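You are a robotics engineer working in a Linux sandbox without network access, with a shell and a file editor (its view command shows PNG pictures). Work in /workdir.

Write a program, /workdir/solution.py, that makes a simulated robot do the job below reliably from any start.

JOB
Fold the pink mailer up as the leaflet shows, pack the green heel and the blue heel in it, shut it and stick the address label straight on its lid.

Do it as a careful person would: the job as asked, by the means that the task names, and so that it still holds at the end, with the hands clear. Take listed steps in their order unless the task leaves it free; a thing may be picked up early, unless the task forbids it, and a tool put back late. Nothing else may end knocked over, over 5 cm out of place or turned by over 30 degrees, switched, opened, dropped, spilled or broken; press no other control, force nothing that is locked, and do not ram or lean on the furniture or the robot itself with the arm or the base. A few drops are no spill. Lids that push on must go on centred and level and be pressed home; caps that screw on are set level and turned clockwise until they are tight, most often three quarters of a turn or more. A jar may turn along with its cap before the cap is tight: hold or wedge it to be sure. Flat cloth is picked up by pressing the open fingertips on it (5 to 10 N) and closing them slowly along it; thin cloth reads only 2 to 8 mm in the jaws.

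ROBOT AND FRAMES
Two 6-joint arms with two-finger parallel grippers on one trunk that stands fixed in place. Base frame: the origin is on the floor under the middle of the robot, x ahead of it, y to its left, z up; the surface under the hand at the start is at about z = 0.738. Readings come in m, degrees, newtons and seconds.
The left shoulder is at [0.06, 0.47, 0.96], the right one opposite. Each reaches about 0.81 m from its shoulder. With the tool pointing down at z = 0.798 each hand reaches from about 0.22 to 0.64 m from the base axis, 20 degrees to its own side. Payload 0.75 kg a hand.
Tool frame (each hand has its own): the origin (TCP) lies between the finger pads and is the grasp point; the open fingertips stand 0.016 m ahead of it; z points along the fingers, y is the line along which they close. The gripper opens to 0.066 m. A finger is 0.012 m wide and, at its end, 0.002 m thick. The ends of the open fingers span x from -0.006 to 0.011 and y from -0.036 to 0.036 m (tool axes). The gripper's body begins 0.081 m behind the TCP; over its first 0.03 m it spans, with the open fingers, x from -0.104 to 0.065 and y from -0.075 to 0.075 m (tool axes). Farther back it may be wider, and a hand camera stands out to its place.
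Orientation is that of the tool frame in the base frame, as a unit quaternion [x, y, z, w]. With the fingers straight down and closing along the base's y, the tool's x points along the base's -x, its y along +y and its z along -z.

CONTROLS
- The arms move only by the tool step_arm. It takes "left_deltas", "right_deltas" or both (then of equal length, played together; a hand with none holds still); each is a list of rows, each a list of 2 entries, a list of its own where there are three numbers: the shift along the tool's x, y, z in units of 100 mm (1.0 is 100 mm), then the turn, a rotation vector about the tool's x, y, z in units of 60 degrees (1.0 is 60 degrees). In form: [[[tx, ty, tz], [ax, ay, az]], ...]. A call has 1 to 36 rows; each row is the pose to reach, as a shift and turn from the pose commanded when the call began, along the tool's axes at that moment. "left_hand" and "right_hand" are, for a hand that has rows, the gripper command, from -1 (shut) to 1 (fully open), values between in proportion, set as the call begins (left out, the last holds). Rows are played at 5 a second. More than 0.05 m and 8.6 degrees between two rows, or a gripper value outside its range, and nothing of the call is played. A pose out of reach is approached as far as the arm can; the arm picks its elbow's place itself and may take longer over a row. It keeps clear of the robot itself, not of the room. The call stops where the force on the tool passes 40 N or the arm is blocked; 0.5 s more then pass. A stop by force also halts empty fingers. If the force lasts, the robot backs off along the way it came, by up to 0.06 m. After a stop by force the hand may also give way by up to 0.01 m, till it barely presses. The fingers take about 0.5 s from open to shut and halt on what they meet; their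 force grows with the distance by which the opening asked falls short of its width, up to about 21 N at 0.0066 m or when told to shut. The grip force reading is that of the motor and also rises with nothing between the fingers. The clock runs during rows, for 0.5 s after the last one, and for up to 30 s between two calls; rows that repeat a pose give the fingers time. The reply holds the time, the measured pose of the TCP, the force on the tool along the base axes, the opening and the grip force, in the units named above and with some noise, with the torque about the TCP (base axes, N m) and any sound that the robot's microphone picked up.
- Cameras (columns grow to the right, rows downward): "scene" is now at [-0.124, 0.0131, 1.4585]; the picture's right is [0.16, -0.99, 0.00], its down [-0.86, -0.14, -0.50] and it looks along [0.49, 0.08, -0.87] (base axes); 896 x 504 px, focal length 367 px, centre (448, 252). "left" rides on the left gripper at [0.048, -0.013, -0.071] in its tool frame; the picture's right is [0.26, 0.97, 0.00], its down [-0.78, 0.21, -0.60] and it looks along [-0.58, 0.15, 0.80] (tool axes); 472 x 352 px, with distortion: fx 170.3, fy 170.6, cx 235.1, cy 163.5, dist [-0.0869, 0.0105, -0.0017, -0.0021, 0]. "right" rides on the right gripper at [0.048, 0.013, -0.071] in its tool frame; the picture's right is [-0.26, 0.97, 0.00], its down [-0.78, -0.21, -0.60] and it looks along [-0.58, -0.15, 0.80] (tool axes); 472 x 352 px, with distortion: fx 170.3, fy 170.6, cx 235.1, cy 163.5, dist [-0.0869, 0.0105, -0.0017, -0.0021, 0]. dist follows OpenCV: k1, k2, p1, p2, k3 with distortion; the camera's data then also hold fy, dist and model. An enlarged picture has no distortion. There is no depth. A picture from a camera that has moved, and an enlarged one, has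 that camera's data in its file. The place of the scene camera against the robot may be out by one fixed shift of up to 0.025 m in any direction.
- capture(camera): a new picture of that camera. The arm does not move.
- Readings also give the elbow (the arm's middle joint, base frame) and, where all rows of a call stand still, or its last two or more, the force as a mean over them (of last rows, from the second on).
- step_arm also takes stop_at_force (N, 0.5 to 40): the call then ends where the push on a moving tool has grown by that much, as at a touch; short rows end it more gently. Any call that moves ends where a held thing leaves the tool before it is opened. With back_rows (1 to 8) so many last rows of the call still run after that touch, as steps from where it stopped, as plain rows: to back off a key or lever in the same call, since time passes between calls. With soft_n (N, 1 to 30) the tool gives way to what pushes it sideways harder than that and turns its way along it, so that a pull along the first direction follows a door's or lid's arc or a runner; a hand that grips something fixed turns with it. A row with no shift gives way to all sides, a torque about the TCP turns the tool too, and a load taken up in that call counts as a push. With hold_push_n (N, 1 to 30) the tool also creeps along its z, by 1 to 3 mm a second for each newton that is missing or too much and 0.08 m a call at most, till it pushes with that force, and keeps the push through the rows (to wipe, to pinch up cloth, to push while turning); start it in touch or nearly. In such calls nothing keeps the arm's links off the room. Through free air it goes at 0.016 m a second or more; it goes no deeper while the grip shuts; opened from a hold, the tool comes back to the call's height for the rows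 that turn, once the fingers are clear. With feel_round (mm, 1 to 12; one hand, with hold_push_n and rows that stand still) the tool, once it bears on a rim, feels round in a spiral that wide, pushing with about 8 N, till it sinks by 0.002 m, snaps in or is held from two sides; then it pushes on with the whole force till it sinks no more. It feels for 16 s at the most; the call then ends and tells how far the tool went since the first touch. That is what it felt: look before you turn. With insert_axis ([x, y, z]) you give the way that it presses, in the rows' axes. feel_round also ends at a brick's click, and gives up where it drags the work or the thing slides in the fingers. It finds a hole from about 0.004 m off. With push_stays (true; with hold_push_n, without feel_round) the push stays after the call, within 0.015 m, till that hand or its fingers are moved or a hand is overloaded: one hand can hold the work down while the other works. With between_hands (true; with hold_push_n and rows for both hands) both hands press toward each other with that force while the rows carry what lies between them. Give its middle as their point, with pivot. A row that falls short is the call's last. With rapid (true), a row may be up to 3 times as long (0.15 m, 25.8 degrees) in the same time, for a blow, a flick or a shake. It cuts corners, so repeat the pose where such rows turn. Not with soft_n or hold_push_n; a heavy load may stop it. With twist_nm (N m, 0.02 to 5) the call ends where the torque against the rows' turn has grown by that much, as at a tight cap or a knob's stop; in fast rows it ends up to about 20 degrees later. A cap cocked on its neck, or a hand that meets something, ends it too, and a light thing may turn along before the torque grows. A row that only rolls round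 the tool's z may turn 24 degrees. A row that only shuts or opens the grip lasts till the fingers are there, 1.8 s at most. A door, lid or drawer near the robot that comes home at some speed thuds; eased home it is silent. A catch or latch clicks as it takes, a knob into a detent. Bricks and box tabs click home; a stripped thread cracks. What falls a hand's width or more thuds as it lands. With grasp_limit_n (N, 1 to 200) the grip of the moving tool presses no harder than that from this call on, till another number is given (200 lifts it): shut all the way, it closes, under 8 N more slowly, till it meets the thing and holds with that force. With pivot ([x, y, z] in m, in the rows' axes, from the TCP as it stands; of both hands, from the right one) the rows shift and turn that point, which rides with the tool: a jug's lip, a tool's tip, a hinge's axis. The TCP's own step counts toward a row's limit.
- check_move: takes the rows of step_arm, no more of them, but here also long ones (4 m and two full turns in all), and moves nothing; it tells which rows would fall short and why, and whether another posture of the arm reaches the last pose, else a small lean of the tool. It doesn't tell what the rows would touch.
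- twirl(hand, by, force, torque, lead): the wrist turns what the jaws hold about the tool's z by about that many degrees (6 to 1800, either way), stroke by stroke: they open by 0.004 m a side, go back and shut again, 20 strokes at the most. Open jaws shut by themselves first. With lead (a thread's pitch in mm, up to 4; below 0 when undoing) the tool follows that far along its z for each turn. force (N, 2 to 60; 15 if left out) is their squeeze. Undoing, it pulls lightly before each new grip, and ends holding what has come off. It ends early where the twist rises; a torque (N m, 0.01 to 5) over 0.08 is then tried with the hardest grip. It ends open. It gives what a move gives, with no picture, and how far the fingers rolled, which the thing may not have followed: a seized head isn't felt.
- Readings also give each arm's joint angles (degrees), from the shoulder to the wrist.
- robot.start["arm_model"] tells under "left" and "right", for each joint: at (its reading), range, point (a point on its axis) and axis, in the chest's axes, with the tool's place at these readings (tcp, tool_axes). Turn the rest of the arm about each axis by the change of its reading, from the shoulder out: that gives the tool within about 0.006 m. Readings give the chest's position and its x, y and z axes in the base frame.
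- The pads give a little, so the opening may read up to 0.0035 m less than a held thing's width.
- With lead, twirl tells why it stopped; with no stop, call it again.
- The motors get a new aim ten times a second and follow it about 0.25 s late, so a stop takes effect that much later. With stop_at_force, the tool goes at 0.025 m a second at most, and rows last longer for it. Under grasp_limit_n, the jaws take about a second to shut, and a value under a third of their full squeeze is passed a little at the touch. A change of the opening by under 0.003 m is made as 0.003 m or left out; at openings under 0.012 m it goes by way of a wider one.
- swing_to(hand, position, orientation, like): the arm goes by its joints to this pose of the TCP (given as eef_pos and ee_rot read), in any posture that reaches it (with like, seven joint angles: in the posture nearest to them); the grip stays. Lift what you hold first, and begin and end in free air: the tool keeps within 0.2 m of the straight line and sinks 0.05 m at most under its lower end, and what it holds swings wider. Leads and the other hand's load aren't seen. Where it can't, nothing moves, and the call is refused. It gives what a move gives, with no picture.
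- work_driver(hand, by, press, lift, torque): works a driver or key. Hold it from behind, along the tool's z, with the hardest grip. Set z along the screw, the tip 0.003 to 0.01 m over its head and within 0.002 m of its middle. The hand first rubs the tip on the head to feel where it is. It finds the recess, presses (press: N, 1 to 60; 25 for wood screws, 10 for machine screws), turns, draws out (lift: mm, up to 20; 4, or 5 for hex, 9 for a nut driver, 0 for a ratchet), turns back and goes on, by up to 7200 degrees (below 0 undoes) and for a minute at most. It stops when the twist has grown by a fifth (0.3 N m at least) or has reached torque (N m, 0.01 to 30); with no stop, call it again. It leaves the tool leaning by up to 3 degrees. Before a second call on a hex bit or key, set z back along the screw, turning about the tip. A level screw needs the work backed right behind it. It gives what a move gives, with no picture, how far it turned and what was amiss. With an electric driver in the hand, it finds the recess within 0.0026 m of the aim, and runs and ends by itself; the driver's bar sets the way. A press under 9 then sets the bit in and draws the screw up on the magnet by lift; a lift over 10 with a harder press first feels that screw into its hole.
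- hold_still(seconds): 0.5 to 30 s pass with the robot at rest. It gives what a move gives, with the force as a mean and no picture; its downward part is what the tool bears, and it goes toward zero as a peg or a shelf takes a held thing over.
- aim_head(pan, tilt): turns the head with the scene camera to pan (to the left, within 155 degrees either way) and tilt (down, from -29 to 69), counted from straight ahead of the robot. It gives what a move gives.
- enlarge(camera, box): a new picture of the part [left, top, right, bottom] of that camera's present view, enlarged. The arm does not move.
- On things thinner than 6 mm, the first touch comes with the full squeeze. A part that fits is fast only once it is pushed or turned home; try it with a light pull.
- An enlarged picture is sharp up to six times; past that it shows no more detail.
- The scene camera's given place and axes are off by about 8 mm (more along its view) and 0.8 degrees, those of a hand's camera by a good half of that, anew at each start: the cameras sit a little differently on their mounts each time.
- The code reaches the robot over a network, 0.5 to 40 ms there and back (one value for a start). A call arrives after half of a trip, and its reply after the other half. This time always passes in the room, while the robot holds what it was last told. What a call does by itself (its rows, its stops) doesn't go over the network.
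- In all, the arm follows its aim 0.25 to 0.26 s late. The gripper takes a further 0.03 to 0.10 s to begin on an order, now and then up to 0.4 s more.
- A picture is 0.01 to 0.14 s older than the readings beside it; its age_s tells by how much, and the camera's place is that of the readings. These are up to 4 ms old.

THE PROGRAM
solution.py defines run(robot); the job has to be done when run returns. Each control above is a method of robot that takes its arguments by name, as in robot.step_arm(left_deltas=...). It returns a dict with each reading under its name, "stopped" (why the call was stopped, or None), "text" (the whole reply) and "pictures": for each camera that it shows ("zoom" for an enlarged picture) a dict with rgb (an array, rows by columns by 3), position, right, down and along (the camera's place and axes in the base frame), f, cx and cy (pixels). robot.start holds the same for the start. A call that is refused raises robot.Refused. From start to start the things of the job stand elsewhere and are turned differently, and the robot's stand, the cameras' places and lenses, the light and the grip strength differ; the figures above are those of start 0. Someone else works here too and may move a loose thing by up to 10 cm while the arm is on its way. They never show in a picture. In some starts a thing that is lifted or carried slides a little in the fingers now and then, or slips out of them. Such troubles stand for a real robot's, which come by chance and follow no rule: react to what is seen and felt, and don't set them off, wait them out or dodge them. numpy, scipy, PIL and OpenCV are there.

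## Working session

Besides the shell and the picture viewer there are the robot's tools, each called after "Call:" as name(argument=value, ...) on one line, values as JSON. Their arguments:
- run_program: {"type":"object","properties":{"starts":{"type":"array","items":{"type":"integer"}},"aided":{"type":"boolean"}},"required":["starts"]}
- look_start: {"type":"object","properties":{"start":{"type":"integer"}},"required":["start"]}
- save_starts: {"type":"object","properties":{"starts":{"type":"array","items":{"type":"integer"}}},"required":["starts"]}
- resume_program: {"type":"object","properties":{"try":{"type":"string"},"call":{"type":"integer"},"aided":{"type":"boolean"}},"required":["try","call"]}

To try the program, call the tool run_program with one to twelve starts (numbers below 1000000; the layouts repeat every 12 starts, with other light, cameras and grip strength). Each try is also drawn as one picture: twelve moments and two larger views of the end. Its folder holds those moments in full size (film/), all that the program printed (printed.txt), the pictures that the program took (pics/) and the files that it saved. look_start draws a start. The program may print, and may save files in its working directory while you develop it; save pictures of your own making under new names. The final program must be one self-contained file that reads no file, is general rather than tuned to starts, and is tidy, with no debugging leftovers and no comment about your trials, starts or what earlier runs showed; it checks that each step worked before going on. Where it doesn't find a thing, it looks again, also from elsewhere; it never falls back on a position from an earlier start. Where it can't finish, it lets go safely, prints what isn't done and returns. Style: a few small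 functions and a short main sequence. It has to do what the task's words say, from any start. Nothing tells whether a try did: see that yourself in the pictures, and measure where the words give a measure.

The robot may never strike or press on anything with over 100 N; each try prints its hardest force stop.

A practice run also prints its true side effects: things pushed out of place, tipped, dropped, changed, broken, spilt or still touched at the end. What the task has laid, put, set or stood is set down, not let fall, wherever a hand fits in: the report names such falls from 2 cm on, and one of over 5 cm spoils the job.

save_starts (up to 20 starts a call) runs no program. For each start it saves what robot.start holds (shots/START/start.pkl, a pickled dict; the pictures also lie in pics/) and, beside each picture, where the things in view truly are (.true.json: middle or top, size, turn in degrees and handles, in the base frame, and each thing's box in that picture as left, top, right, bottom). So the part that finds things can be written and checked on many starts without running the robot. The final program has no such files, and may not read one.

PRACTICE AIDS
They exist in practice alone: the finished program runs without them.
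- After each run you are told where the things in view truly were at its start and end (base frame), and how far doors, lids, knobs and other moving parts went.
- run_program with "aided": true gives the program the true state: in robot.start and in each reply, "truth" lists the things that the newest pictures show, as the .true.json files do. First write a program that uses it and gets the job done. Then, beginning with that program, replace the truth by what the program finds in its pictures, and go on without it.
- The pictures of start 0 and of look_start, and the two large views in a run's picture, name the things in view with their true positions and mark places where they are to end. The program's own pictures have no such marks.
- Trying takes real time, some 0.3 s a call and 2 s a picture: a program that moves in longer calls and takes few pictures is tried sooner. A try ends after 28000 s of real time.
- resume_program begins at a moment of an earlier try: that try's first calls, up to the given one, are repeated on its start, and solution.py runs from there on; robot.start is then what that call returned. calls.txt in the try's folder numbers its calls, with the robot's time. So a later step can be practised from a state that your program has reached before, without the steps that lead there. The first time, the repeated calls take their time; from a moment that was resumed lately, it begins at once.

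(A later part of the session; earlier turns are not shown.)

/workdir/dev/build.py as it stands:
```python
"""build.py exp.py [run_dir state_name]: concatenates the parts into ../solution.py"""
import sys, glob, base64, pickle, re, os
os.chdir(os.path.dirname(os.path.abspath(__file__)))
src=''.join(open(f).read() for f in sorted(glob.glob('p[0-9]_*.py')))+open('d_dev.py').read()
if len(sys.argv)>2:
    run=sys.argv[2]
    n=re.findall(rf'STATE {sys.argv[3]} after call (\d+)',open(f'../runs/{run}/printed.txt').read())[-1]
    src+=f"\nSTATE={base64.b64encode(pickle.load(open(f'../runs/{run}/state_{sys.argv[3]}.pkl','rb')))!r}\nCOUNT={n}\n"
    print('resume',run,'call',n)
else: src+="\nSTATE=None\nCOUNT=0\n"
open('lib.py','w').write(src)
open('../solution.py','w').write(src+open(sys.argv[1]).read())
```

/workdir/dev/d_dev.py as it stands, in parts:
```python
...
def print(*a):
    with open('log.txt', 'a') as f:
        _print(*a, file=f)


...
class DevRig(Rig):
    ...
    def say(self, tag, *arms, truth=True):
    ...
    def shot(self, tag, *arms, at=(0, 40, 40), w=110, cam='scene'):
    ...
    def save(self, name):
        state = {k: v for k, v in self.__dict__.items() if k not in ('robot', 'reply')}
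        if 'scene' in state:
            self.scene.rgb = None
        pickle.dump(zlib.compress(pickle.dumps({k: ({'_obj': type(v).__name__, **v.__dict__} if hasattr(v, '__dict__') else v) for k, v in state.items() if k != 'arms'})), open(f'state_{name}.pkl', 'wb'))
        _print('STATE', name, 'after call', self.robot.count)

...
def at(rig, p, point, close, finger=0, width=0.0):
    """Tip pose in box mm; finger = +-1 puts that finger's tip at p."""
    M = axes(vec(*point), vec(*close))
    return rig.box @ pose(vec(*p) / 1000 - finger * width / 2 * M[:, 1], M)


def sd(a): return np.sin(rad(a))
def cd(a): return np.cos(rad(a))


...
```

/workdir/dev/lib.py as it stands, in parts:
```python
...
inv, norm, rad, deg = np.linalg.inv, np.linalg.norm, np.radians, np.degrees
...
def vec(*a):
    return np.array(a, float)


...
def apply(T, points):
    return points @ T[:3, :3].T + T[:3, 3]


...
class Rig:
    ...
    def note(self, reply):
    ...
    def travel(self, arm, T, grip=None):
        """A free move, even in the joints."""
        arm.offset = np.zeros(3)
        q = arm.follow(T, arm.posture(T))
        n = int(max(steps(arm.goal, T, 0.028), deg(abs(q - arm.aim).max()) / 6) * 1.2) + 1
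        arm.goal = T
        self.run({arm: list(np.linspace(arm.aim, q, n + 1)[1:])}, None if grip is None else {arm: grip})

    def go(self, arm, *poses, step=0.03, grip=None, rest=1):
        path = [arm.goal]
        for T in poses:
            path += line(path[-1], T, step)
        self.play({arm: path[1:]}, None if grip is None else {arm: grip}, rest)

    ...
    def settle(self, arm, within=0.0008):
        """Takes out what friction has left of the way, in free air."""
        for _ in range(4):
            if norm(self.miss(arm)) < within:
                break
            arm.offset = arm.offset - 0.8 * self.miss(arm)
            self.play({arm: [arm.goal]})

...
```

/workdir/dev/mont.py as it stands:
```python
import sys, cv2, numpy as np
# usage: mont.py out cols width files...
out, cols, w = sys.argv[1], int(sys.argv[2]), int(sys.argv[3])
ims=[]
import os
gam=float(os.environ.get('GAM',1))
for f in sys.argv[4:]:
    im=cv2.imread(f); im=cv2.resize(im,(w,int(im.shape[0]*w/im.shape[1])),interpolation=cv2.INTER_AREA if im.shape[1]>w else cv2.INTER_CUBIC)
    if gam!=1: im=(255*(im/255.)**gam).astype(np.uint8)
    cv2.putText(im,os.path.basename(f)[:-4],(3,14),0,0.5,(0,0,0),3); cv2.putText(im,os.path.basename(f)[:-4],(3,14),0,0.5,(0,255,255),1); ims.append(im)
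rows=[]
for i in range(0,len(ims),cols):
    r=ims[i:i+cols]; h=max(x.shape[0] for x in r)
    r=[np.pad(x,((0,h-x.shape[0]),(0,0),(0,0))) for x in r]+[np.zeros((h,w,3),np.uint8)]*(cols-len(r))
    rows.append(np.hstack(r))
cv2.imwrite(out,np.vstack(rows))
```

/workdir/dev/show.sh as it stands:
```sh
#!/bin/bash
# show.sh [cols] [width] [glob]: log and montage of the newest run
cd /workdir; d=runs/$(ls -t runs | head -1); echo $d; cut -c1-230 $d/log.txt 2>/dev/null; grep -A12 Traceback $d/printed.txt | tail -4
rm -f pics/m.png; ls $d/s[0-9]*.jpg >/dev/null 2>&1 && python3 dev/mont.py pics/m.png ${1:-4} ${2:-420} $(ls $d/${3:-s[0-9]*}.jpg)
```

View /workdir/pics/m.png

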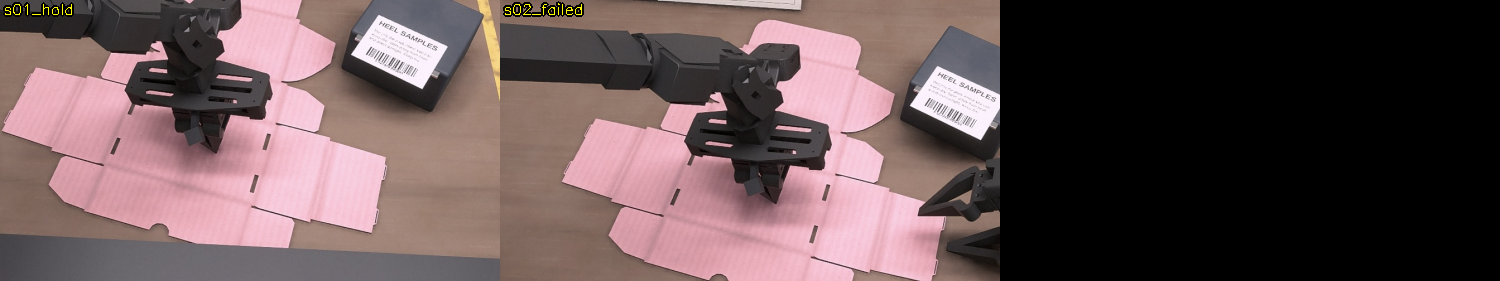

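```bash
cd /workdir/dev
cat > e3.py <<'EOF'

@guarded
def run(rig, L, R):
    hold = lambda z: at(rig, (30, 0, z), (0.25, 0, -1), (-1, 0, 0))
    rig.travel(L, hold(100), grip=0); rig.go(L, hold(9)); rig.settle(L)
    rig.go(L, hold(-3), step=0.004); rig.say('hold', L)
    e = 58
    sp = lambda x, z, e=e: at(rig, (x, 0, z), (-cd(e), 0, -sd(e)), (-1, 0, 0), -1, 0.066)
    def tip(): return apply(inv(rig.box) @ R.tip(), vec(0, -R.width / 2, 0)) * 1000
    rig.travel(R, sp(220, 90), grip=0.066); rig.go(R, sp(216.5, 6)); rig.settle(R); rig.say(f'above {tip()}', R)
    rig.go(R, sp(216.5, 0.7), step=0.002); rig.say(f'down {tip()}', R)
    rig.save('a')
    for x, z in [(214.5, 1.3), (212, 1.8), (211, 4), (210, 8), (207, 20), (195, 45)]:
        rig.go(R, sp(x, z), step=0.002); rig.shot(f'up{z}', R, at=(150,0,30), w=60); print(tip())
    rig.save('b')
EOF
python3 build.py e3.py 005_start3 cal; python3 dry.py 2>&1 | tail -1
```

```text
resume 005_start3 call 42
dry ok, s 25.2
```

Call:
resume_program(try="005_start3", call=42, aided=true)

```text
start 3: the program ran to its end; ended at 99 s after 22 calls; force stops 0; side effects: sp box is still touched; picture: runs/012_start3/film.png
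truly, at the start (base frame, m): pink mailer middle [0.337, 0.037, 0.745], turned -104.0 degrees; green heel middle [0.36, 0.385, 0.753], turned -7.0 degrees; pink mailer inside top [0.341, 0.036, 0.747], turned -104.0 degrees; blue heel middle [0.531, 0.244, 0.753], turned 15.0 degrees; address label middle [0.428, -0.192, 0.819], turned -121.0 degrees; pink mailer right outer wall middle [0.308, -0.078, 0.745], turned to -0.0 degrees (shut 90.0, open 0.0); pink mailer right back ear middle [0.391, -0.089, 0.745], turned to 0.0 degrees (shut 90.0, open 0.0); pink mailer right wall top middle [0.3, -0.111, 0.745], turned to 0.0 degrees (shut 90.0, open 0.0); pink mailer back wall middle [0.419, 0.016, 0.745], turned to -0.0 degrees (shut 90.0, open 0.0); pink mailer right inner wall middle [0.292, -0.143, 0.745], turned to 0.0 degrees (shut 90.0, open 0.0); pink mailer right front ear middle [0.23, -0.048, 0.745], turned to -0.0 degrees (shut 90.0, open 0.0); pink mailer right lid wing middle [0.476, -0.101, 0.745], turned to 0.0 degrees (shut 90.0, open 0.0); pink mailer front wall middle [0.256, 0.058, 0.745], turned to 0.0 degrees (shut 90.0, open 0.0); pink mailer lid middle [0.5, -0.004, 0.745], turned to -0.0 degrees (shut 90.0, open 0.0); label feeder middle [0.469, -0.217, 0.781], turned -121.0 degrees; pink mailer left back ear middle [0.445, 0.122, 0.745], turned to 0.0 degrees (shut 90.0, open 0.0)
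truly, at the end (base frame, m): pink mailer middle [0.339, 0.039, 0.745], turned -104.0 degrees; green heel middle [0.36, 0.385, 0.753], turned -7.0 degrees; pink mailer inside top [0.343, 0.038, 0.747], turned -104.0 degrees; blue heel middle [0.531, 0.244, 0.753], turned 15.0 degrees; address label middle [0.428, -0.192, 0.819], turned -121.0 degrees; pink mailer right inner wall middle [0.294, -0.142, 0.745], turned to 0.0 degrees (shut 90.0, open 0.0); pink mailer right wall top middle [0.302, -0.11, 0.745], turned to -0.1 degrees (shut 90.0, open 0.0); pink mailer back wall middle [0.421, 0.018, 0.745], turned to 0.0 degrees (shut 90.0, open 0.0); pink mailer right outer wall middle [0.31, -0.077, 0.745], turned to 0.0 degrees (shut 90.0, open 0.0); pink mailer front wall middle [0.257, 0.059, 0.745], turned to 0.0 degrees (shut 90.0, open 0.0); pink mailer right back ear middle [0.393, -0.087, 0.745], turned to 0.0 degrees (shut 90.0, open 0.0); pink mailer right front ear middle [0.232, -0.047, 0.745], turned to 0.0 degrees (shut 90.0, open 0.0); pink mailer left outer wall middle [0.367, 0.154, 0.745], turned to 0.0 degrees (shut 90.0, open 0.0); pink mailer left back ear middle [0.446, 0.124, 0.745], turned to 0.0 degrees (shut 90.0, open 0.0); pink mailer left front ear middle [0.284, 0.164, 0.745], turned to 0.0 degrees (shut 90.0, open 0.0); pink mailer lid middle [0.501, -0.001, 0.745], turned to -0.0 degrees (shut 90.0, open 0.0)
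truly, parts that move: pink mailer right outer wall turns from 90 (shut) to 0 (open) degrees: -0 at the start, -0 to 0.6 on the way, 0 at the end; pink mailer right back ear turns from 90 (shut) to 0 (open) degrees: 0 at the start, 0 to 0 on the way, 0 at the end; pink mailer right wall top turns from 90 (shut) to 0 (open) degrees: 0 at the start, -0.1 to 5 on the way, -0.1 at the end; pink mailer back wall turns from 90 (shut) to 0 (open) degrees: -0 at the start, -0 to -0 on the way, 0 at the end; pink mailer right inner wall turns from 90 (shut) to 0 (open) degrees: 0 at the start, 0 to 5 on the way, 0 at the end; pink mailer right front ear turns from 90 (shut) to 0 (open) degrees: -0 at the start, -0 to -0 on the way, 0 at the end; pink mailer right lid wing turns from 90 (shut) to 0 (open) degrees: 0 at the start, 0 to 0 on the way, 0 at the end; pink mailer front wall turns from 90 (shut) to 0 (open) degrees: 0 at the start, 0 to 0 on the way, 0 at the end
STATE a after call 52
STATE b after call 64
```

```bash
/workdir/dev/show.sh 3 500
```

```text
runs/012_start3
hold | l at [30.1  0.5  3.2] miss [0.1 0.5 6.2] F [-6.3 -5.2  9.8] w0.0 |  box [0.337, 0.037, 0.745] -104.0 t0
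above [217.9  -1.3   5. ] | r at [189.9  -1.2  22.4] miss [ 1.3 -1.2 -1.1] F [ 1.3 -0.2  0.5] w66.0 |  box [0.337, 0.037, 0.745] -104.0 t0
down [217.7  -1.1   1.5] | r at [189.7  -0.8  19. ] miss [ 1.2 -0.8  0.8] F [11.  -3.8 13.7] w66.0 |  box [0.337, 0.037, 0.745] -104.0 t0
up1.3 | r at [188.2   0.   19.5] miss [1.7 0.  0.7] F [15.6 -4.8 15.8] w66.0 |  box [0.337, 0.037, 0.745] -104.0 t0
[216.1  -0.2   1.8]
up1.8 | r at [187.1   0.2  19.3] miss [ 3.1  0.2 -0. ] F [17.1 -5.7 14.6] w66.0 |  box [0.337, 0.037, 0.745] -104.0 t0
[215.1   0.1   1.8]
up4 | r at [187.    0.1  19.1] miss [ 4.   0.1 -2.4] F [ 8.8 -1.8 -1. ] w66.0 |  box [0.337, 0.037, 0.745] -104.0 t0
[215.1   0.1   1.9]
up8 | r at [186.    1.3  19.5] miss [ 4.   1.3 -6. ] F [ 6.3  1.4 -3.2] w66.0 |  box [0.338, 0.037, 0.745] -104.0 t0
[214.2   1.2   2.4]
up20 | r at [185.    1.1  30.9] miss [ 6.   1.1 -6.6] F [ 8.4  0.9 -2.1] w66.0 | rt5 ri5 box [0.338, 0.037, 0.745] -104.0 t0
[213.3   1.   14. ]
up45 | r at [165.9  -0.3  62.6] miss [-1.1 -0.3  0.2] F [-0.6  0.5 -4.1] w66.0 |  box [0.339, 0.039, 0.745] -104.0 t0
[193.8  -0.5  45. ]
```

View /workdir/pics/m.png

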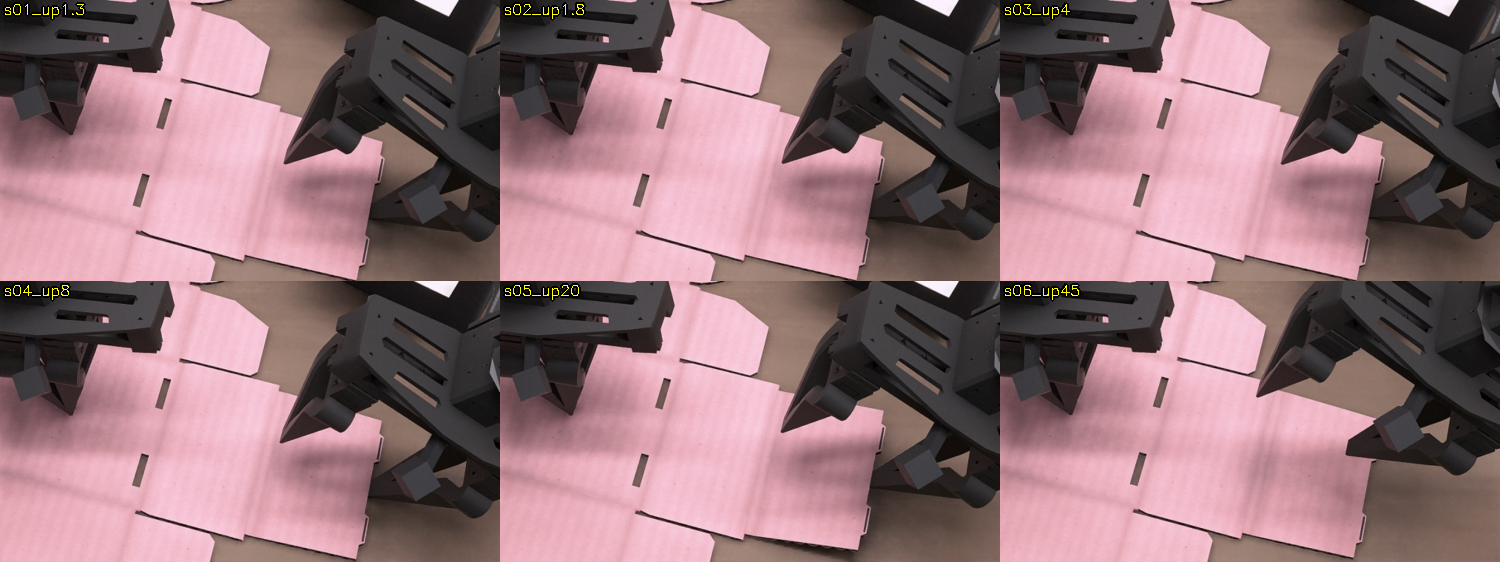

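```bash
cd /workdir/dev
cat > e5.py <<'EOF'

@guarded
def run(rig, L, R):
    e = 58
    sp = lambda x, z, e=e: at(rig, (x, 0, z), (-cd(e), 0, -sd(e)), (-1, 0, 0), -1, 0.066)
    def tip(): return apply(inv(rig.box) @ R.tip(), vec(0, -R.width / 2, 0)) * 1000
    arc = lambda a, r, c=152: (c + r * cd(a), 1.5 + r * sd(a))
    rig.go(R, sp(214.5, 1.3), sp(212, 1.8), sp(211, 4), sp(210, 8), step=0.002)
    for a in (20, 35, 50, 65):
        rig.go(R, *[sp(*arc(b, 57.5)) for b in (a - 7, a)], step=0.003); rig.shot(f'arc{a}', R, at=(150,0,30), w=60); print(tip())
    rig.go(R, sp(*arc(65, 80)), sp(230, 80)); rig.shot('free', R, at=(150,0,30), w=60)
    for k in range(3):
        rig.note(rig.robot.hold_still(seconds=4)); rig.say('wait')
    rig.save('b')
EOF
python3 build.py e5.py 012_start3 a; python3 dry.py 2>&1 | tail -1
```

```text
resume 012_start3 call 52
dry ok, s 12.0
```

Call:
resume_program(try="012_start3", call=52, aided=true)

```text
start 3: the program ran to its end; ended at 114 s after 14 calls; force stops 0; side effects: sp box is still touched; picture: runs/013_start3/film.png
truly, at the start (base frame, m): pink mailer middle [0.337, 0.037, 0.745], turned -104.0 degrees; green heel middle [0.36, 0.385, 0.753], turned -7.0 degrees; pink mailer inside top [0.341, 0.036, 0.747], turned -104.0 degrees; blue heel middle [0.531, 0.244, 0.753], turned 15.0 degrees; address label middle [0.428, -0.192, 0.819], turned -121.0 degrees; pink mailer right outer wall middle [0.308, -0.078, 0.745], turned to -0.0 degrees (shut 90.0, open 0.0); pink mailer right back ear middle [0.391, -0.089, 0.745], turned to 0.0 degrees (shut 90.0, open 0.0); pink mailer right wall top middle [0.3, -0.111, 0.745], turned to 0.0 degrees (shut 90.0, open 0.0); pink mailer back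 wall middle [0.419, 0.016, 0.745], turned to -0.0 degrees (shut 90.0, open 0.0); pink mailer right inner wall middle [0.292, -0.143, 0.745], turned to 0.0 degrees (shut 90.0, open 0.0); pink mailer right front ear middle [0.23, -0.048, 0.745], turned to -0.0 degrees (shut 90.0, open 0.0); pink mailer right lid wing middle [0.476, -0.101, 0.745], turned to 0.0 degrees (shut 90.0, open 0.0); pink mailer front wall middle [0.256, 0.058, 0.745], turned to 0.0 degrees (shut 90.0, open 0.0); pink mailer lid middle [0.5, -0.004, 0.745], turned to -0.0 degrees (shut 90.0, open 0.0); label feeder middle [0.469, -0.217, 0.781], turned -121.0 degrees; pink mailer left back ear middle [0.445, 0.122, 0.745], turned to 0.0 degrees (shut 90.0, open 0.0)
truly, at the end (base frame, m): pink mailer middle [0.339, 0.039, 0.745], turned -104.0 degrees; green heel middle [0.36, 0.385, 0.753], turned -7.0 degrees; pink mailer inside top [0.343, 0.038, 0.747], turned -104.0 degrees; blue heel middle [0.531, 0.244, 0.753], turned 15.0 degrees; address label middle [0.428, -0.192, 0.819], turned -121.0 degrees; pink mailer back wall middle [0.421, 0.018, 0.745], turned to -0.0 degrees (shut 90.0, open 0.0); pink mailer right outer wall middle [0.31, -0.077, 0.745], turned to 0.0 degrees (shut 90.0, open 0.0); pink mailer front wall middle [0.257, 0.059, 0.745], turned to 0.0 degrees (shut 90.0, open 0.0); pink mailer right inner wall middle [0.294, -0.142, 0.745], turned to -0.0 degrees (shut 90.0, open 0.0); pink mailer right back ear middle [0.393, -0.087, 0.745], turned to 0.0 degrees (shut 90.0, open 0.0); pink mailer right front ear middle [0.232, -0.047, 0.745], turned to 0.0 degrees (shut 90.0, open 0.0); pink mailer right wall top middle [0.302, -0.11, 0.745], turned to -0.1 degrees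 (shut 90.0, open 0.0); pink mailer left outer wall middle [0.367, 0.154, 0.745], turned to -0.0 degrees (shut 90.0, open 0.0); pink mailer left back ear middle [0.446, 0.124, 0.745], turned to 0.0 degrees (shut 90.0, open 0.0); pink mailer left front ear middle [0.284, 0.164, 0.745], turned to 0.0 degrees (shut 90.0, open 0.0); pink mailer lid middle [0.501, -0.002, 0.745], turned to -0.0 degrees (shut 90.0, open 0.0)
truly, parts that move: pink mailer right outer wall turns from 90 (shut) to 0 (open) degrees: -0 at the start, -0 to 0.2 on the way, 0 at the end; pink mailer right back ear turns from 90 (shut) to 0 (open) degrees: 0 at the start, 0 to 0 on the way, 0 at the end; pink mailer right wall top turns from 90 (shut) to 0 (open) degrees: 0 at the start, -0.1 to 6 on the way, -0.1 at the end; pink mailer back wall turns from 90 (shut) to 0 (open) degrees: -0 at the start, -0 to -0 on the way, -0 at the end; pink mailer right inner wall turns from 90 (shut) to 0 (open) degrees: 0 at the start, 0 to 6.1 on the way, -0 at the end; pink mailer right front ear turns from 90 (shut) to 0 (open) degrees: -0 at the start, -0 to -0 on the way, 0 at the end; pink mailer right lid wing turns from 90 (shut) to 0 (open) degrees: 0 at the start, 0 to 0 on the way, 0 at the end; pink mailer front wall turns from 90 (shut) to 0 (open) degrees: 0 at the start, 0 to 0 on the way, 0 at the end
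STATE b after call 66
```

```bash
/workdir/dev/show.sh 3 500
```

```text
runs/013_start3
arc20 | r at [184.    1.5  32.1] miss [ 6.   1.5 -6.6] F [ 8.2 -0.1 -1.4] w66.0 | rt6 ri6 box [0.338, 0.038, 0.745] -104.0 t0
[212.3   1.4  15. ]
arc35 | r at [170.9  -0.2  52.1] miss [-0.2 -0.2  0.1] F [-0.5 -0.2 -2.6] w66.0 |  box [0.339, 0.039, 0.745] -104.0 t0
[198.9  -0.1  34.6]
arc50 | r at [160.5   0.2  63. ] miss [-0.5  0.2 -0. ] F [ 0.7  0.6 -3. ] w66.0 |  box [0.339, 0.039, 0.745] -104.0 t0
[188.5   0.2  45.6]
arc65 | r at [147.9  -0.3  70.8] miss [-0.5 -0.3 -0.3] F [ 4.5 -1.3  0.1] w66.0 |  box [0.339, 0.039, 0.745] -104.0 t0
[175.7  -0.2  53.1]
free | r at [202.1  -0.5  97.6] miss [ 0.1 -0.5  0.1] F [-4.9  2.1 -3.3] w66.0 |  box [0.339, 0.039, 0.745] -104.0 t0
wait |  box [0.339, 0.039, 0.745] -104.0 t0
wait |  box [0.339, 0.039, 0.745] -104.0 t0
wait |  box [0.339, 0.039, 0.745] -104.0 t0
```

View /workdir/pics/m.png

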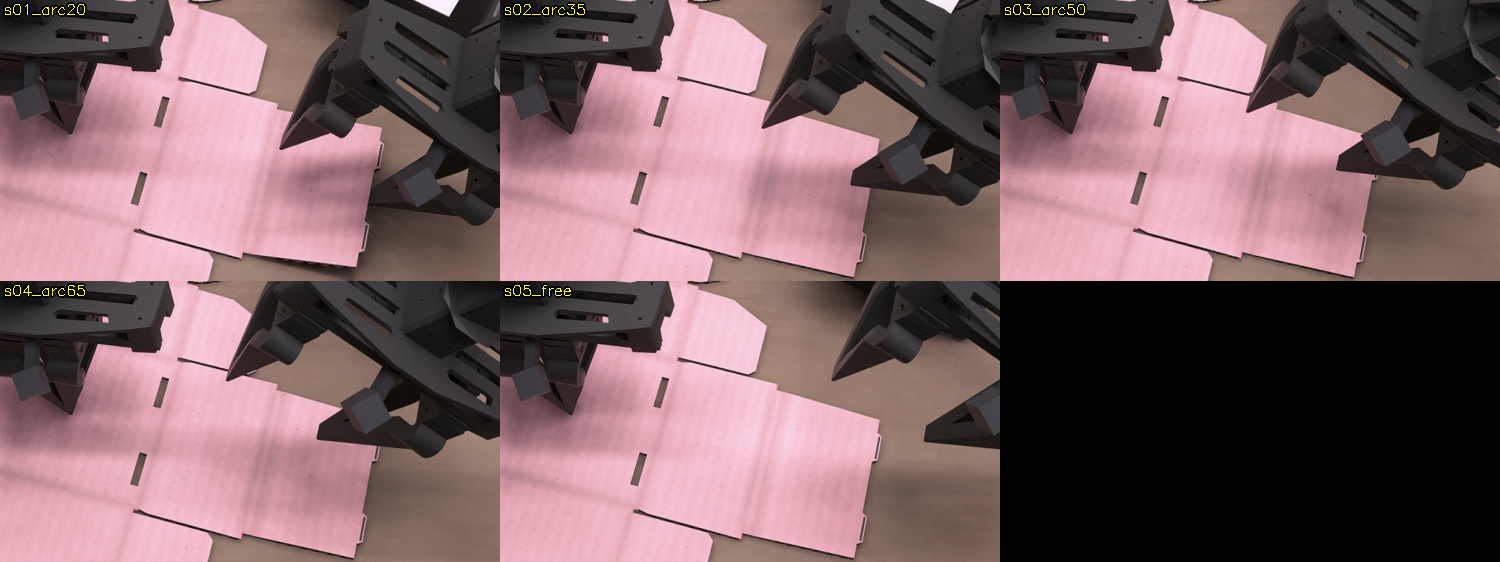

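```bash
cd /workdir && ls -la . dev runs pics | head -120
```

```text
.:
total 60
drwxr-xr-x  7 agent agent  4096 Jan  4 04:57 .
drwxr-xr-x 22 root  root   4096 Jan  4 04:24 ..
drwxr-xr-x  2 agent agent  4096 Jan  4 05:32 dev
-rw-r--r--  1 agent agent  1184 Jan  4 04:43 geo.py
drwxr-xr-x  2 agent agent  4096 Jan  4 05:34 pics
drwxr-xr-x 15 agent agent  4096 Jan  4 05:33 runs
drwxr-xr-x 14 agent agent  4096 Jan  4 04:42 shots
-rw-r--r--  1 agent agent 23759 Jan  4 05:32 solution.py
drwxr-xr-x  3 agent agent  4096 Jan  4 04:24 start0

dev:
total 176
drwxr-xr-x 2 agent agent  4096 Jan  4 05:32 .
drwxr-xr-x 7 agent agent  4096 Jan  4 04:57 ..
-rw-r--r-- 1 agent agent 15097 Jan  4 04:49 004_start16.pkl
-rw-r--r-- 1 agent agent 15097 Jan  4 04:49 004_start3.pkl
-rw-r--r-- 1 agent agent   462 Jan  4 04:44 base0.py
-rw-r--r-- 1 agent agent   703 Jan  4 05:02 build.py
-rw-r--r-- 1 agent agent  2058 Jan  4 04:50 calfit.py
-rw-r--r-- 1 agent agent  1803 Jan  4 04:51 calfit2.py
-rw-r--r-- 1 agent agent  4520 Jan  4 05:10 d_dev.py
-rw-r--r-- 1 agent agent  1455 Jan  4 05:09 dry.py
-rw-r--r-- 1 agent agent  1826 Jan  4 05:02 e1.py
-rw-r--r-- 1 agent agent   741 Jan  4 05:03 e2.py
-rw-r--r-- 1 agent agent   815 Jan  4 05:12 e3.py
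-rw-r--r-- 1 agent agent  1028 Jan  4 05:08 e4.py
-rw-r--r-- 1 agent agent   715 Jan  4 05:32 e5.py
-rw-r--r-- 1 agent agent  4006 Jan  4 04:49 flat.py
-rw-r--r-- 1 agent agent   575 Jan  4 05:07 kfit.py
-rw-r--r-- 1 agent agent  2718 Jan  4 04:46 kin.py
-rw-r--r-- 1 agent agent 23044 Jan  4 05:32 lib.py
-rw-r--r-- 1 agent agent   816 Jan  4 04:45 mont.py
-rw-r--r-- 1 agent agent  4120 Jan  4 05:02 p1_math.py
-rw-r--r-- 1 agent agent  7276 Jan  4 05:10 p2_rig.py
-rw-r--r-- 1 agent agent  4812 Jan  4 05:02 p3_see.py
-rw-r--r-- 1 agent agent  1098 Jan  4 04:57 plate.py
-rw-r--r-- 1 agent agent  1018 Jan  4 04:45 rect.py
-rw-r--r-- 1 agent agent   593 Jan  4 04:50 s2.py
-rw-r--r-- 1 agent agent  1335 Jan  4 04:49 servo.py
-rwxr-xr-x 1 agent agent   345 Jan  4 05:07 show.sh
-rw-r--r-- 1 agent agent  1027 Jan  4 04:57 tips.py

pics:
total 8388
drwxr-xr-x 2 agent agent    4096 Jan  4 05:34 .
drwxr-xr-x 7 agent agent    4096 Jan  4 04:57 ..
-rw-r--r-- 1 agent agent 3872115 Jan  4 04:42 grid0.png
-rw-r--r-- 1 agent agent 3825382 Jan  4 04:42 grid1.png
-rw-r--r-- 1 agent agent  880025 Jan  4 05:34 m.png

runs:
total 60
drwxr-xr-x 15 agent agent 4096 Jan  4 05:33 .
drwxr-xr-x  7 agent agent 4096 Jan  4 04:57 ..
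drwxr-xr-x  4 agent agent 4096 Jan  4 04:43 002_start0
drwxr-xr-x  4 agent agent 4096 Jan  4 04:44 003_start0
drwxr-xr-x  4 agent agent 4096 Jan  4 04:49 004_start16
drwxr-xr-x  4 agent agent 4096 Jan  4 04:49 004_start3
drwxr-xr-x  4 agent agent 4096 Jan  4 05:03 005_start3
drwxr-xr-x  3 agent agent 4096 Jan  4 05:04 006_start3
drwxr-xr-x  3 agent agent 4096 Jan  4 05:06 007_start3
drwxr-xr-x  3 agent agent 4096 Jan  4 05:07 008_start3
drwxr-xr-x  3 agent agent 4096 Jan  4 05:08 009_start3
drwxr-xr-x  3 agent agent 4096 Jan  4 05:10 010_start3
drwxr-xr-x  4 agent agent 4096 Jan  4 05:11 011_start3
drwxr-xr-x  4 agent agent 4096 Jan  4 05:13 012_start3
drwxr-xr-x  4 agent agent 4096 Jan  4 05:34 013_start3
```

```bash
cd /workdir/dev && cat p1_math.py p2_rig.py
```

```text
import cv2
import numpy as np
from scipy.ndimage import map_coordinates
from scipy.optimize import least_squares
from scipy.spatial.transform import Rotation

inv, norm, rad, deg = np.linalg.inv, np.linalg.norm, np.radians, np.degrees


class Failed(Exception):
    """A step could not be done."""


# ---------------------------------------------------------------- geometry

def vec(*a):
    return np.array(a, float)


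def unit(v):
    return np.asarray(v, float) / norm(v)


def turn(rotvec):
    return cv2.Rodrigues(np.array(rotvec, float))[0]


def rx(a):
    c, s = np.cos(a), np.sin(a)
    return np.array([[1, 0, 0], [0, c, -s], [0, s, c]])


def ry(a):
    c, s = np.cos(a), np.sin(a)
    return np.array([[c, 0, s], [0, 1, 0], [-s, 0, c]])


def rz(a):
    c, s = np.cos(a), np.sin(a)
    return np.array([[c, -s, 0], [s, c, 0], [0, 0, 1]])


def rotvec(M):
    return Rotation.from_matrix(M).as_rotvec()


def pose(p=(0, 0, 0), M=np.eye(3)):
    T = np.eye(4)
    T[:3, :3], T[:3, 3] = M, p
    return T


def small(x):
    """The pose made of a shift and a rotation vector."""
    return pose(x[:3], turn(x[3:6]))


def apply(T, points):
    return points @ T[:3, :3].T + T[:3, 3]


def axes(z, y):
    """Tool axes with the fingers along z, closing as nearly as may be along y."""
    z = unit(z)
    y = unit(y - z * (z @ y))
    return np.column_stack([np.cross(y, z), y, z])


def blend(A, B, t):
    return pose(A[:3, 3] * (1 - t) + B[:3, 3] * t, A[:3, :3] @ turn(t * rotvec(A[:3, :3].T @ B[:3, :3])))


def steps(A, B, step):
    angle = deg(norm(rotvec(A[:3, :3].T @ B[:3, :3])))
    return int(np.ceil(max(norm(A[:3, 3] - B[:3, 3]) / step, angle / 6, 1)))


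def line(A, B, step=0.03):
    n = steps(A, B, step)
    return [blend(A, B, (i + 1) / n) for i in range(n)]


# ---------------------------------------------------------------- arms

SIDE = {'left': -1, 'right': 1}
TOOL = np.array([[0, 0, 1], [0, 1, 0], [-1, 0, 0.]])
TIP = pose((0.0035, 0, 0.016))
LIMITS = rad([[-175, 175], [-104, 70], [18, 175], [-175, 175], [-105, 126], [-175, 175]])


def shoulder(side):
    return vec(0.06, -0.47 * side, 0.96)


def links(side, q):
    """The tool's pose, and a point and a direction of each joint's axis."""
    p, waist = shoulder(side), rz(side * q[0])
    upper = waist @ ry(q[1])
    fore = upper @ ry(q[2] - np.pi / 2)
    roll = fore @ rx(side * q[3])
    hand = roll @ ry(q[4])
    elbow = p + upper @ vec(0.06, 0, 0.3)
    wrist = elbow + 0.3 * fore[:, 0]
    T = pose(wrist + 0.2 * hand[:, 0], hand @ rx(side * q[5]) @ TOOL)
    return T, np.array([p, p, elbow, wrist, wrist, wrist]), np.array(
        [side * waist[:, 2], upper[:, 1], fore[:, 1], side * fore[:, 0], roll[:, 1], side * hand[:, 0]])


def fk(side, q):
    return links(side, q)[0]


def ik(side, T, near):
    w = T[:3, 3] - 0.2 * T[:3, 2] - shoulder(side)
    a, bend = np.hypot(0.06, 0.3), np.arctan2(0.06, 0.3)
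    d = np.clip(norm(w), 0.05, a + 0.2999)
    waist = np.arctan2(w[1], w[0])
    q1 = np.arctan2(np.hypot(w[0], w[1]), w[2]) - np.arccos((a * a + d * d - 0.09) / (2 * a * d)) - bend
    q2 = np.pi - np.arccos((a * a + 0.09 - d * d) / (0.6 * a)) + bend
    N = (rz(waist) @ ry(q1 + q2 - np.pi / 2)).T @ T[:3, :3] @ TOOL.T
    both = [vec(side * waist, q1, q2, side * np.arctan2(k * N[1, 0], -k * N[2, 0]),
                k * np.arccos(np.clip(N[0, 0], -1, 1)), side * np.arctan2(k * N[0, 1], k * N[0, 2])) for k in (1, -1)]
    return min(both, key=lambda q: abs(q[3] - near[3]) + abs(q[4] - near[4]))


def slack(q):
    """Degrees left to the nearest joint limit."""
    return deg(min((q - LIMITS[:, 0]).min(), (LIMITS[:, 1] - q).min()))


def jacobian(side, q):
    T, points, dirs = links(side, q)
    return np.cross(dirs, apply(T, TIP[:3, 3]) - points).T


def weight(side, q):
    """The torque of the arm's own weight at each joint."""
    T, points, dirs = links(side, q)
    masses = [(1, points[2], 0.7), (2, points[3], 0.7), (5, T[:3, 3] - 0.11 * T[:3, 2] - 0.01 * T[:3, 0], 0.7)]
    return sum(np.cross(dirs, p - points)[:, 2] * -9.81 * m * (np.arange(6) <= last) for last, p, m in masses)


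# How far each joint rests off its command: fixed sag, sag per load, friction, friction per load.
SERVO = rad([[0, 0.2, 0, 0, 0, 0], [0, 0.14, 0.12, 0.2, 0.2, 0], [0.17, 0.7, 0.4, 0.2, 0.25, 0.2], [0, 0.047, 0.04, 0, 0, 0]])


class Arm:
    """One arm: how its readings relate to the truth, and how it trails its command."""

    def __init__(self, name):
        self.name, self.side = name, SIDE[name]
        self.error = np.zeros(18)
        self.servo = SERVO.copy()
        self.offset = np.zeros(3)
        self.command = self.goal = self.aim = self.q = self.width = None
        self.way = np.zeros(6)

    def base(self, error):
        return pose(shoulder(self.side)) @ small(error[6:12]) @ pose(-shoulder(self.side))

    def tool(self, q, error):
        return self.base(error) @ fk(self.side, q + error[:6])

    def tip(self, q=None):
        """The true pose of the point midway between the fingertips."""
        return self.tool(self.q if q is None else q, self.error) @ TIP

    def posture(self, tip):
        """Joint angles for a tip pose, with the wrist the way round that leaves the most room."""
        T = inv(self.base(self.error)) @ tip @ inv(TIP)
        both = [ik(self.side, T, vec(0, 0, 0, 0, k * 9, 0)) - self.error[:6] for k in (1, -1)]
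        return min(both, key=lambda q: abs(q[3]) + 0.3 * abs(q[5]) + 9 * (slack(np.r_[q[:2], 1, q[3:]]) < 12))

    def follow(self, tip, near):
        """The joints close to near that put the tip in place; its direction gives way at a limit or a straight wrist."""
        q, base = near.copy(), self.base(self.error)
        target = inv(base) @ tip
        for _ in range(12):
            T, points, dirs = links(self.side, q + self.error[:6])
            T = T @ TIP
            over = np.clip(q, LIMITS[:, 0] + 0.07, LIMITS[:, 1] - 0.07) - q
            J = np.vstack([np.cross(dirs, T[:3, 3] - points).T * 200, dirs.T, np.eye(6) * 0.08, np.diag(over != 0) * 3])
            e = np.r_[(target[:3, 3] - T[:3, 3]) * 200, rotvec(target[:3, :3] @ T[:3, :3].T), (near - q) * 0.08, over * 3]
            step = np.linalg.lstsq(J, e, rcond=None)[0]
            q += step * min(1, 0.3 / (abs(step).max() + 1e-9))
            if abs(step).max() < 2e-4:
                break
        return q

    def order(self, q, way):
        """The pose to command so that the joints come to q, moving in the directions way."""
        return fk(self.side, q - (self.servo * self.loads(q, way)).sum(0))

    def loads(self, q, way):
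        torque = weight(self.side, q)
        return np.array([np.ones(6), torque, -way, -way * abs(torque)])

    def rows(self, joints, ways):
        start, rows = inv(self.command), []
        for q, way in zip(joints, ways):
            self.command = self.order(q, way)
            D = start @ self.command
            rows.append([(D[:3, 3] * 10).tolist(), (rotvec(D[:3, :3]) * 3 / np.pi).tolist()])
        return rows


class Rig:
    """The robot, moved by true fingertip poses."""

    def __init__(self, robot):
        self.robot = robot
        self.left, self.right = Arm('left'), Arm('right')
        self.arms = (self.left, self.right)
        self.heard = []
        self.note(robot.start)

    def note(self, reply):
        self.reply = reply
        for arm in self.arms:
            if arm.name + '_eef_pos' in reply:
                read = np.delete(rad(reply[arm.name + '_joint angles']), 2)
                M = Rotation.from_quat(reply[arm.name + '_ee_rot']).as_matrix()
                arm.q = ik(arm.side, pose(reply[arm.name + '_eef_pos'], M), read)
                arm.width = reply[arm.name + '_width']
                arm.force = vec(*reply[arm.name + '_ft_force'])
        return reply

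    def swing(self, arm, q):
        arm.command, arm.aim, arm.goal = arm.order(q, np.zeros(6)), q, arm.tip(q)
        arm.offset = np.zeros(3)
        self.note(self.robot.swing_to(
            hand=arm.name, position=arm.command[:3, 3].tolist(), like=np.insert(deg(q), 2, 0).tolist(),
            orientation=Rotation.from_matrix(arm.command[:3, :3]).as_quat().tolist()))

    def send(self, plans, grips=None):
        """Plays joint paths, {arm: (joints, ways)}, of equal length."""
        count = len(next(iter(plans.values()))[0])
        for i in range(0, count, 36):
            call = {arm.name + '_deltas': arm.rows(q[i:i + 36], way[i:i + 36]) for arm, (q, way) in plans.items()}
            call.update({arm.name + '_hand': float(np.clip(w / 0.033 - 1, -1, 1)) for arm, w in (grips or {}).items()})
            reply = self.note(self.robot.step_arm(**call))
            self.trace(plans, reply)
            if reply['stopped'] or 'out of reach' in reply['text']:
                raise Failed(reply['stopped'] or 'a pose was out of reach')

    def trace(self, plans, reply):
        pass

    def play(self, paths, grips=None, rest=1):
        """Runs the tips along paths, {arm: poses}; a shorter path waits at its end."""
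        routes = {}
        for arm, path in paths.items():
            routes[arm] = [arm.aim]
            for T in path:
                q = arm.follow(pose(arm.offset) @ T, routes[arm][-1])
                if slack(q) < -2 or norm(rotvec(arm.tip(q)[:3, :3].T @ T[:3, :3])) > rad(12):
                    raise Failed(f'the {arm.name} hand cannot reach {T[:3, 3].round(3)} {deg(q).round()}')
                routes[arm].append(q)
            arm.goal = path[-1]
        self.run({arm: route[1:] for arm, route in routes.items()}, grips, rest)

    def run(self, routes, grips=None, rest=1):
        count, plans = max(map(len, routes.values())) + rest, {}
        for arm, route in routes.items():
            joints, ways = route + route[-1:] * (count - len(route)), []
            for q in joints:
                arm.way, arm.aim = np.clip(arm.way + (q - arm.aim) / rad(0.05), -1, 1), q
                ways.append(arm.way)
            plans[arm] = (joints, ways)
        self.send(plans, grips)

    def travel(self, arm, T, grip=None):
        """A free move, even in the joints."""
        arm.offset = np.zeros(3)
        q = arm.follow(T, arm.posture(T))
        n = int(max(steps(arm.goal, T, 0.028), deg(abs(q - arm.aim).max()) / 6) * 1.2) + 1
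        arm.goal = T
        self.run({arm: list(np.linspace(arm.aim, q, n + 1)[1:])}, None if grip is None else {arm: grip})

    def go(self, arm, *poses, step=0.03, grip=None, rest=1):
        path = [arm.goal]
        for T in poses:
            path += line(path[-1], T, step)
        self.play({arm: path[1:]}, None if grip is None else {arm: grip}, rest)

    def grip(self, arm, width, rows=4):
        self.send({arm: ([arm.aim] * rows, [arm.way] * rows)}, {arm: width})

    def miss(self, arm):
        return arm.tip()[:3, 3] - arm.goal[:3, 3]

    def settle(self, arm, within=0.0008):
        """Takes out what friction has left of the way, in free air."""
        for _ in range(4):
            if norm(self.miss(arm)) < within:
                break
            arm.offset = arm.offset - 0.8 * self.miss(arm)
            self.play({arm: [arm.goal]})

    def picture(self, camera, box=(0, 0, 472, 352)):
        reply = self.robot.enlarge(camera=camera, box=[int(b) for b in box])
        self.reply = reply
        return View(reply['pictures']['zoom'])
```

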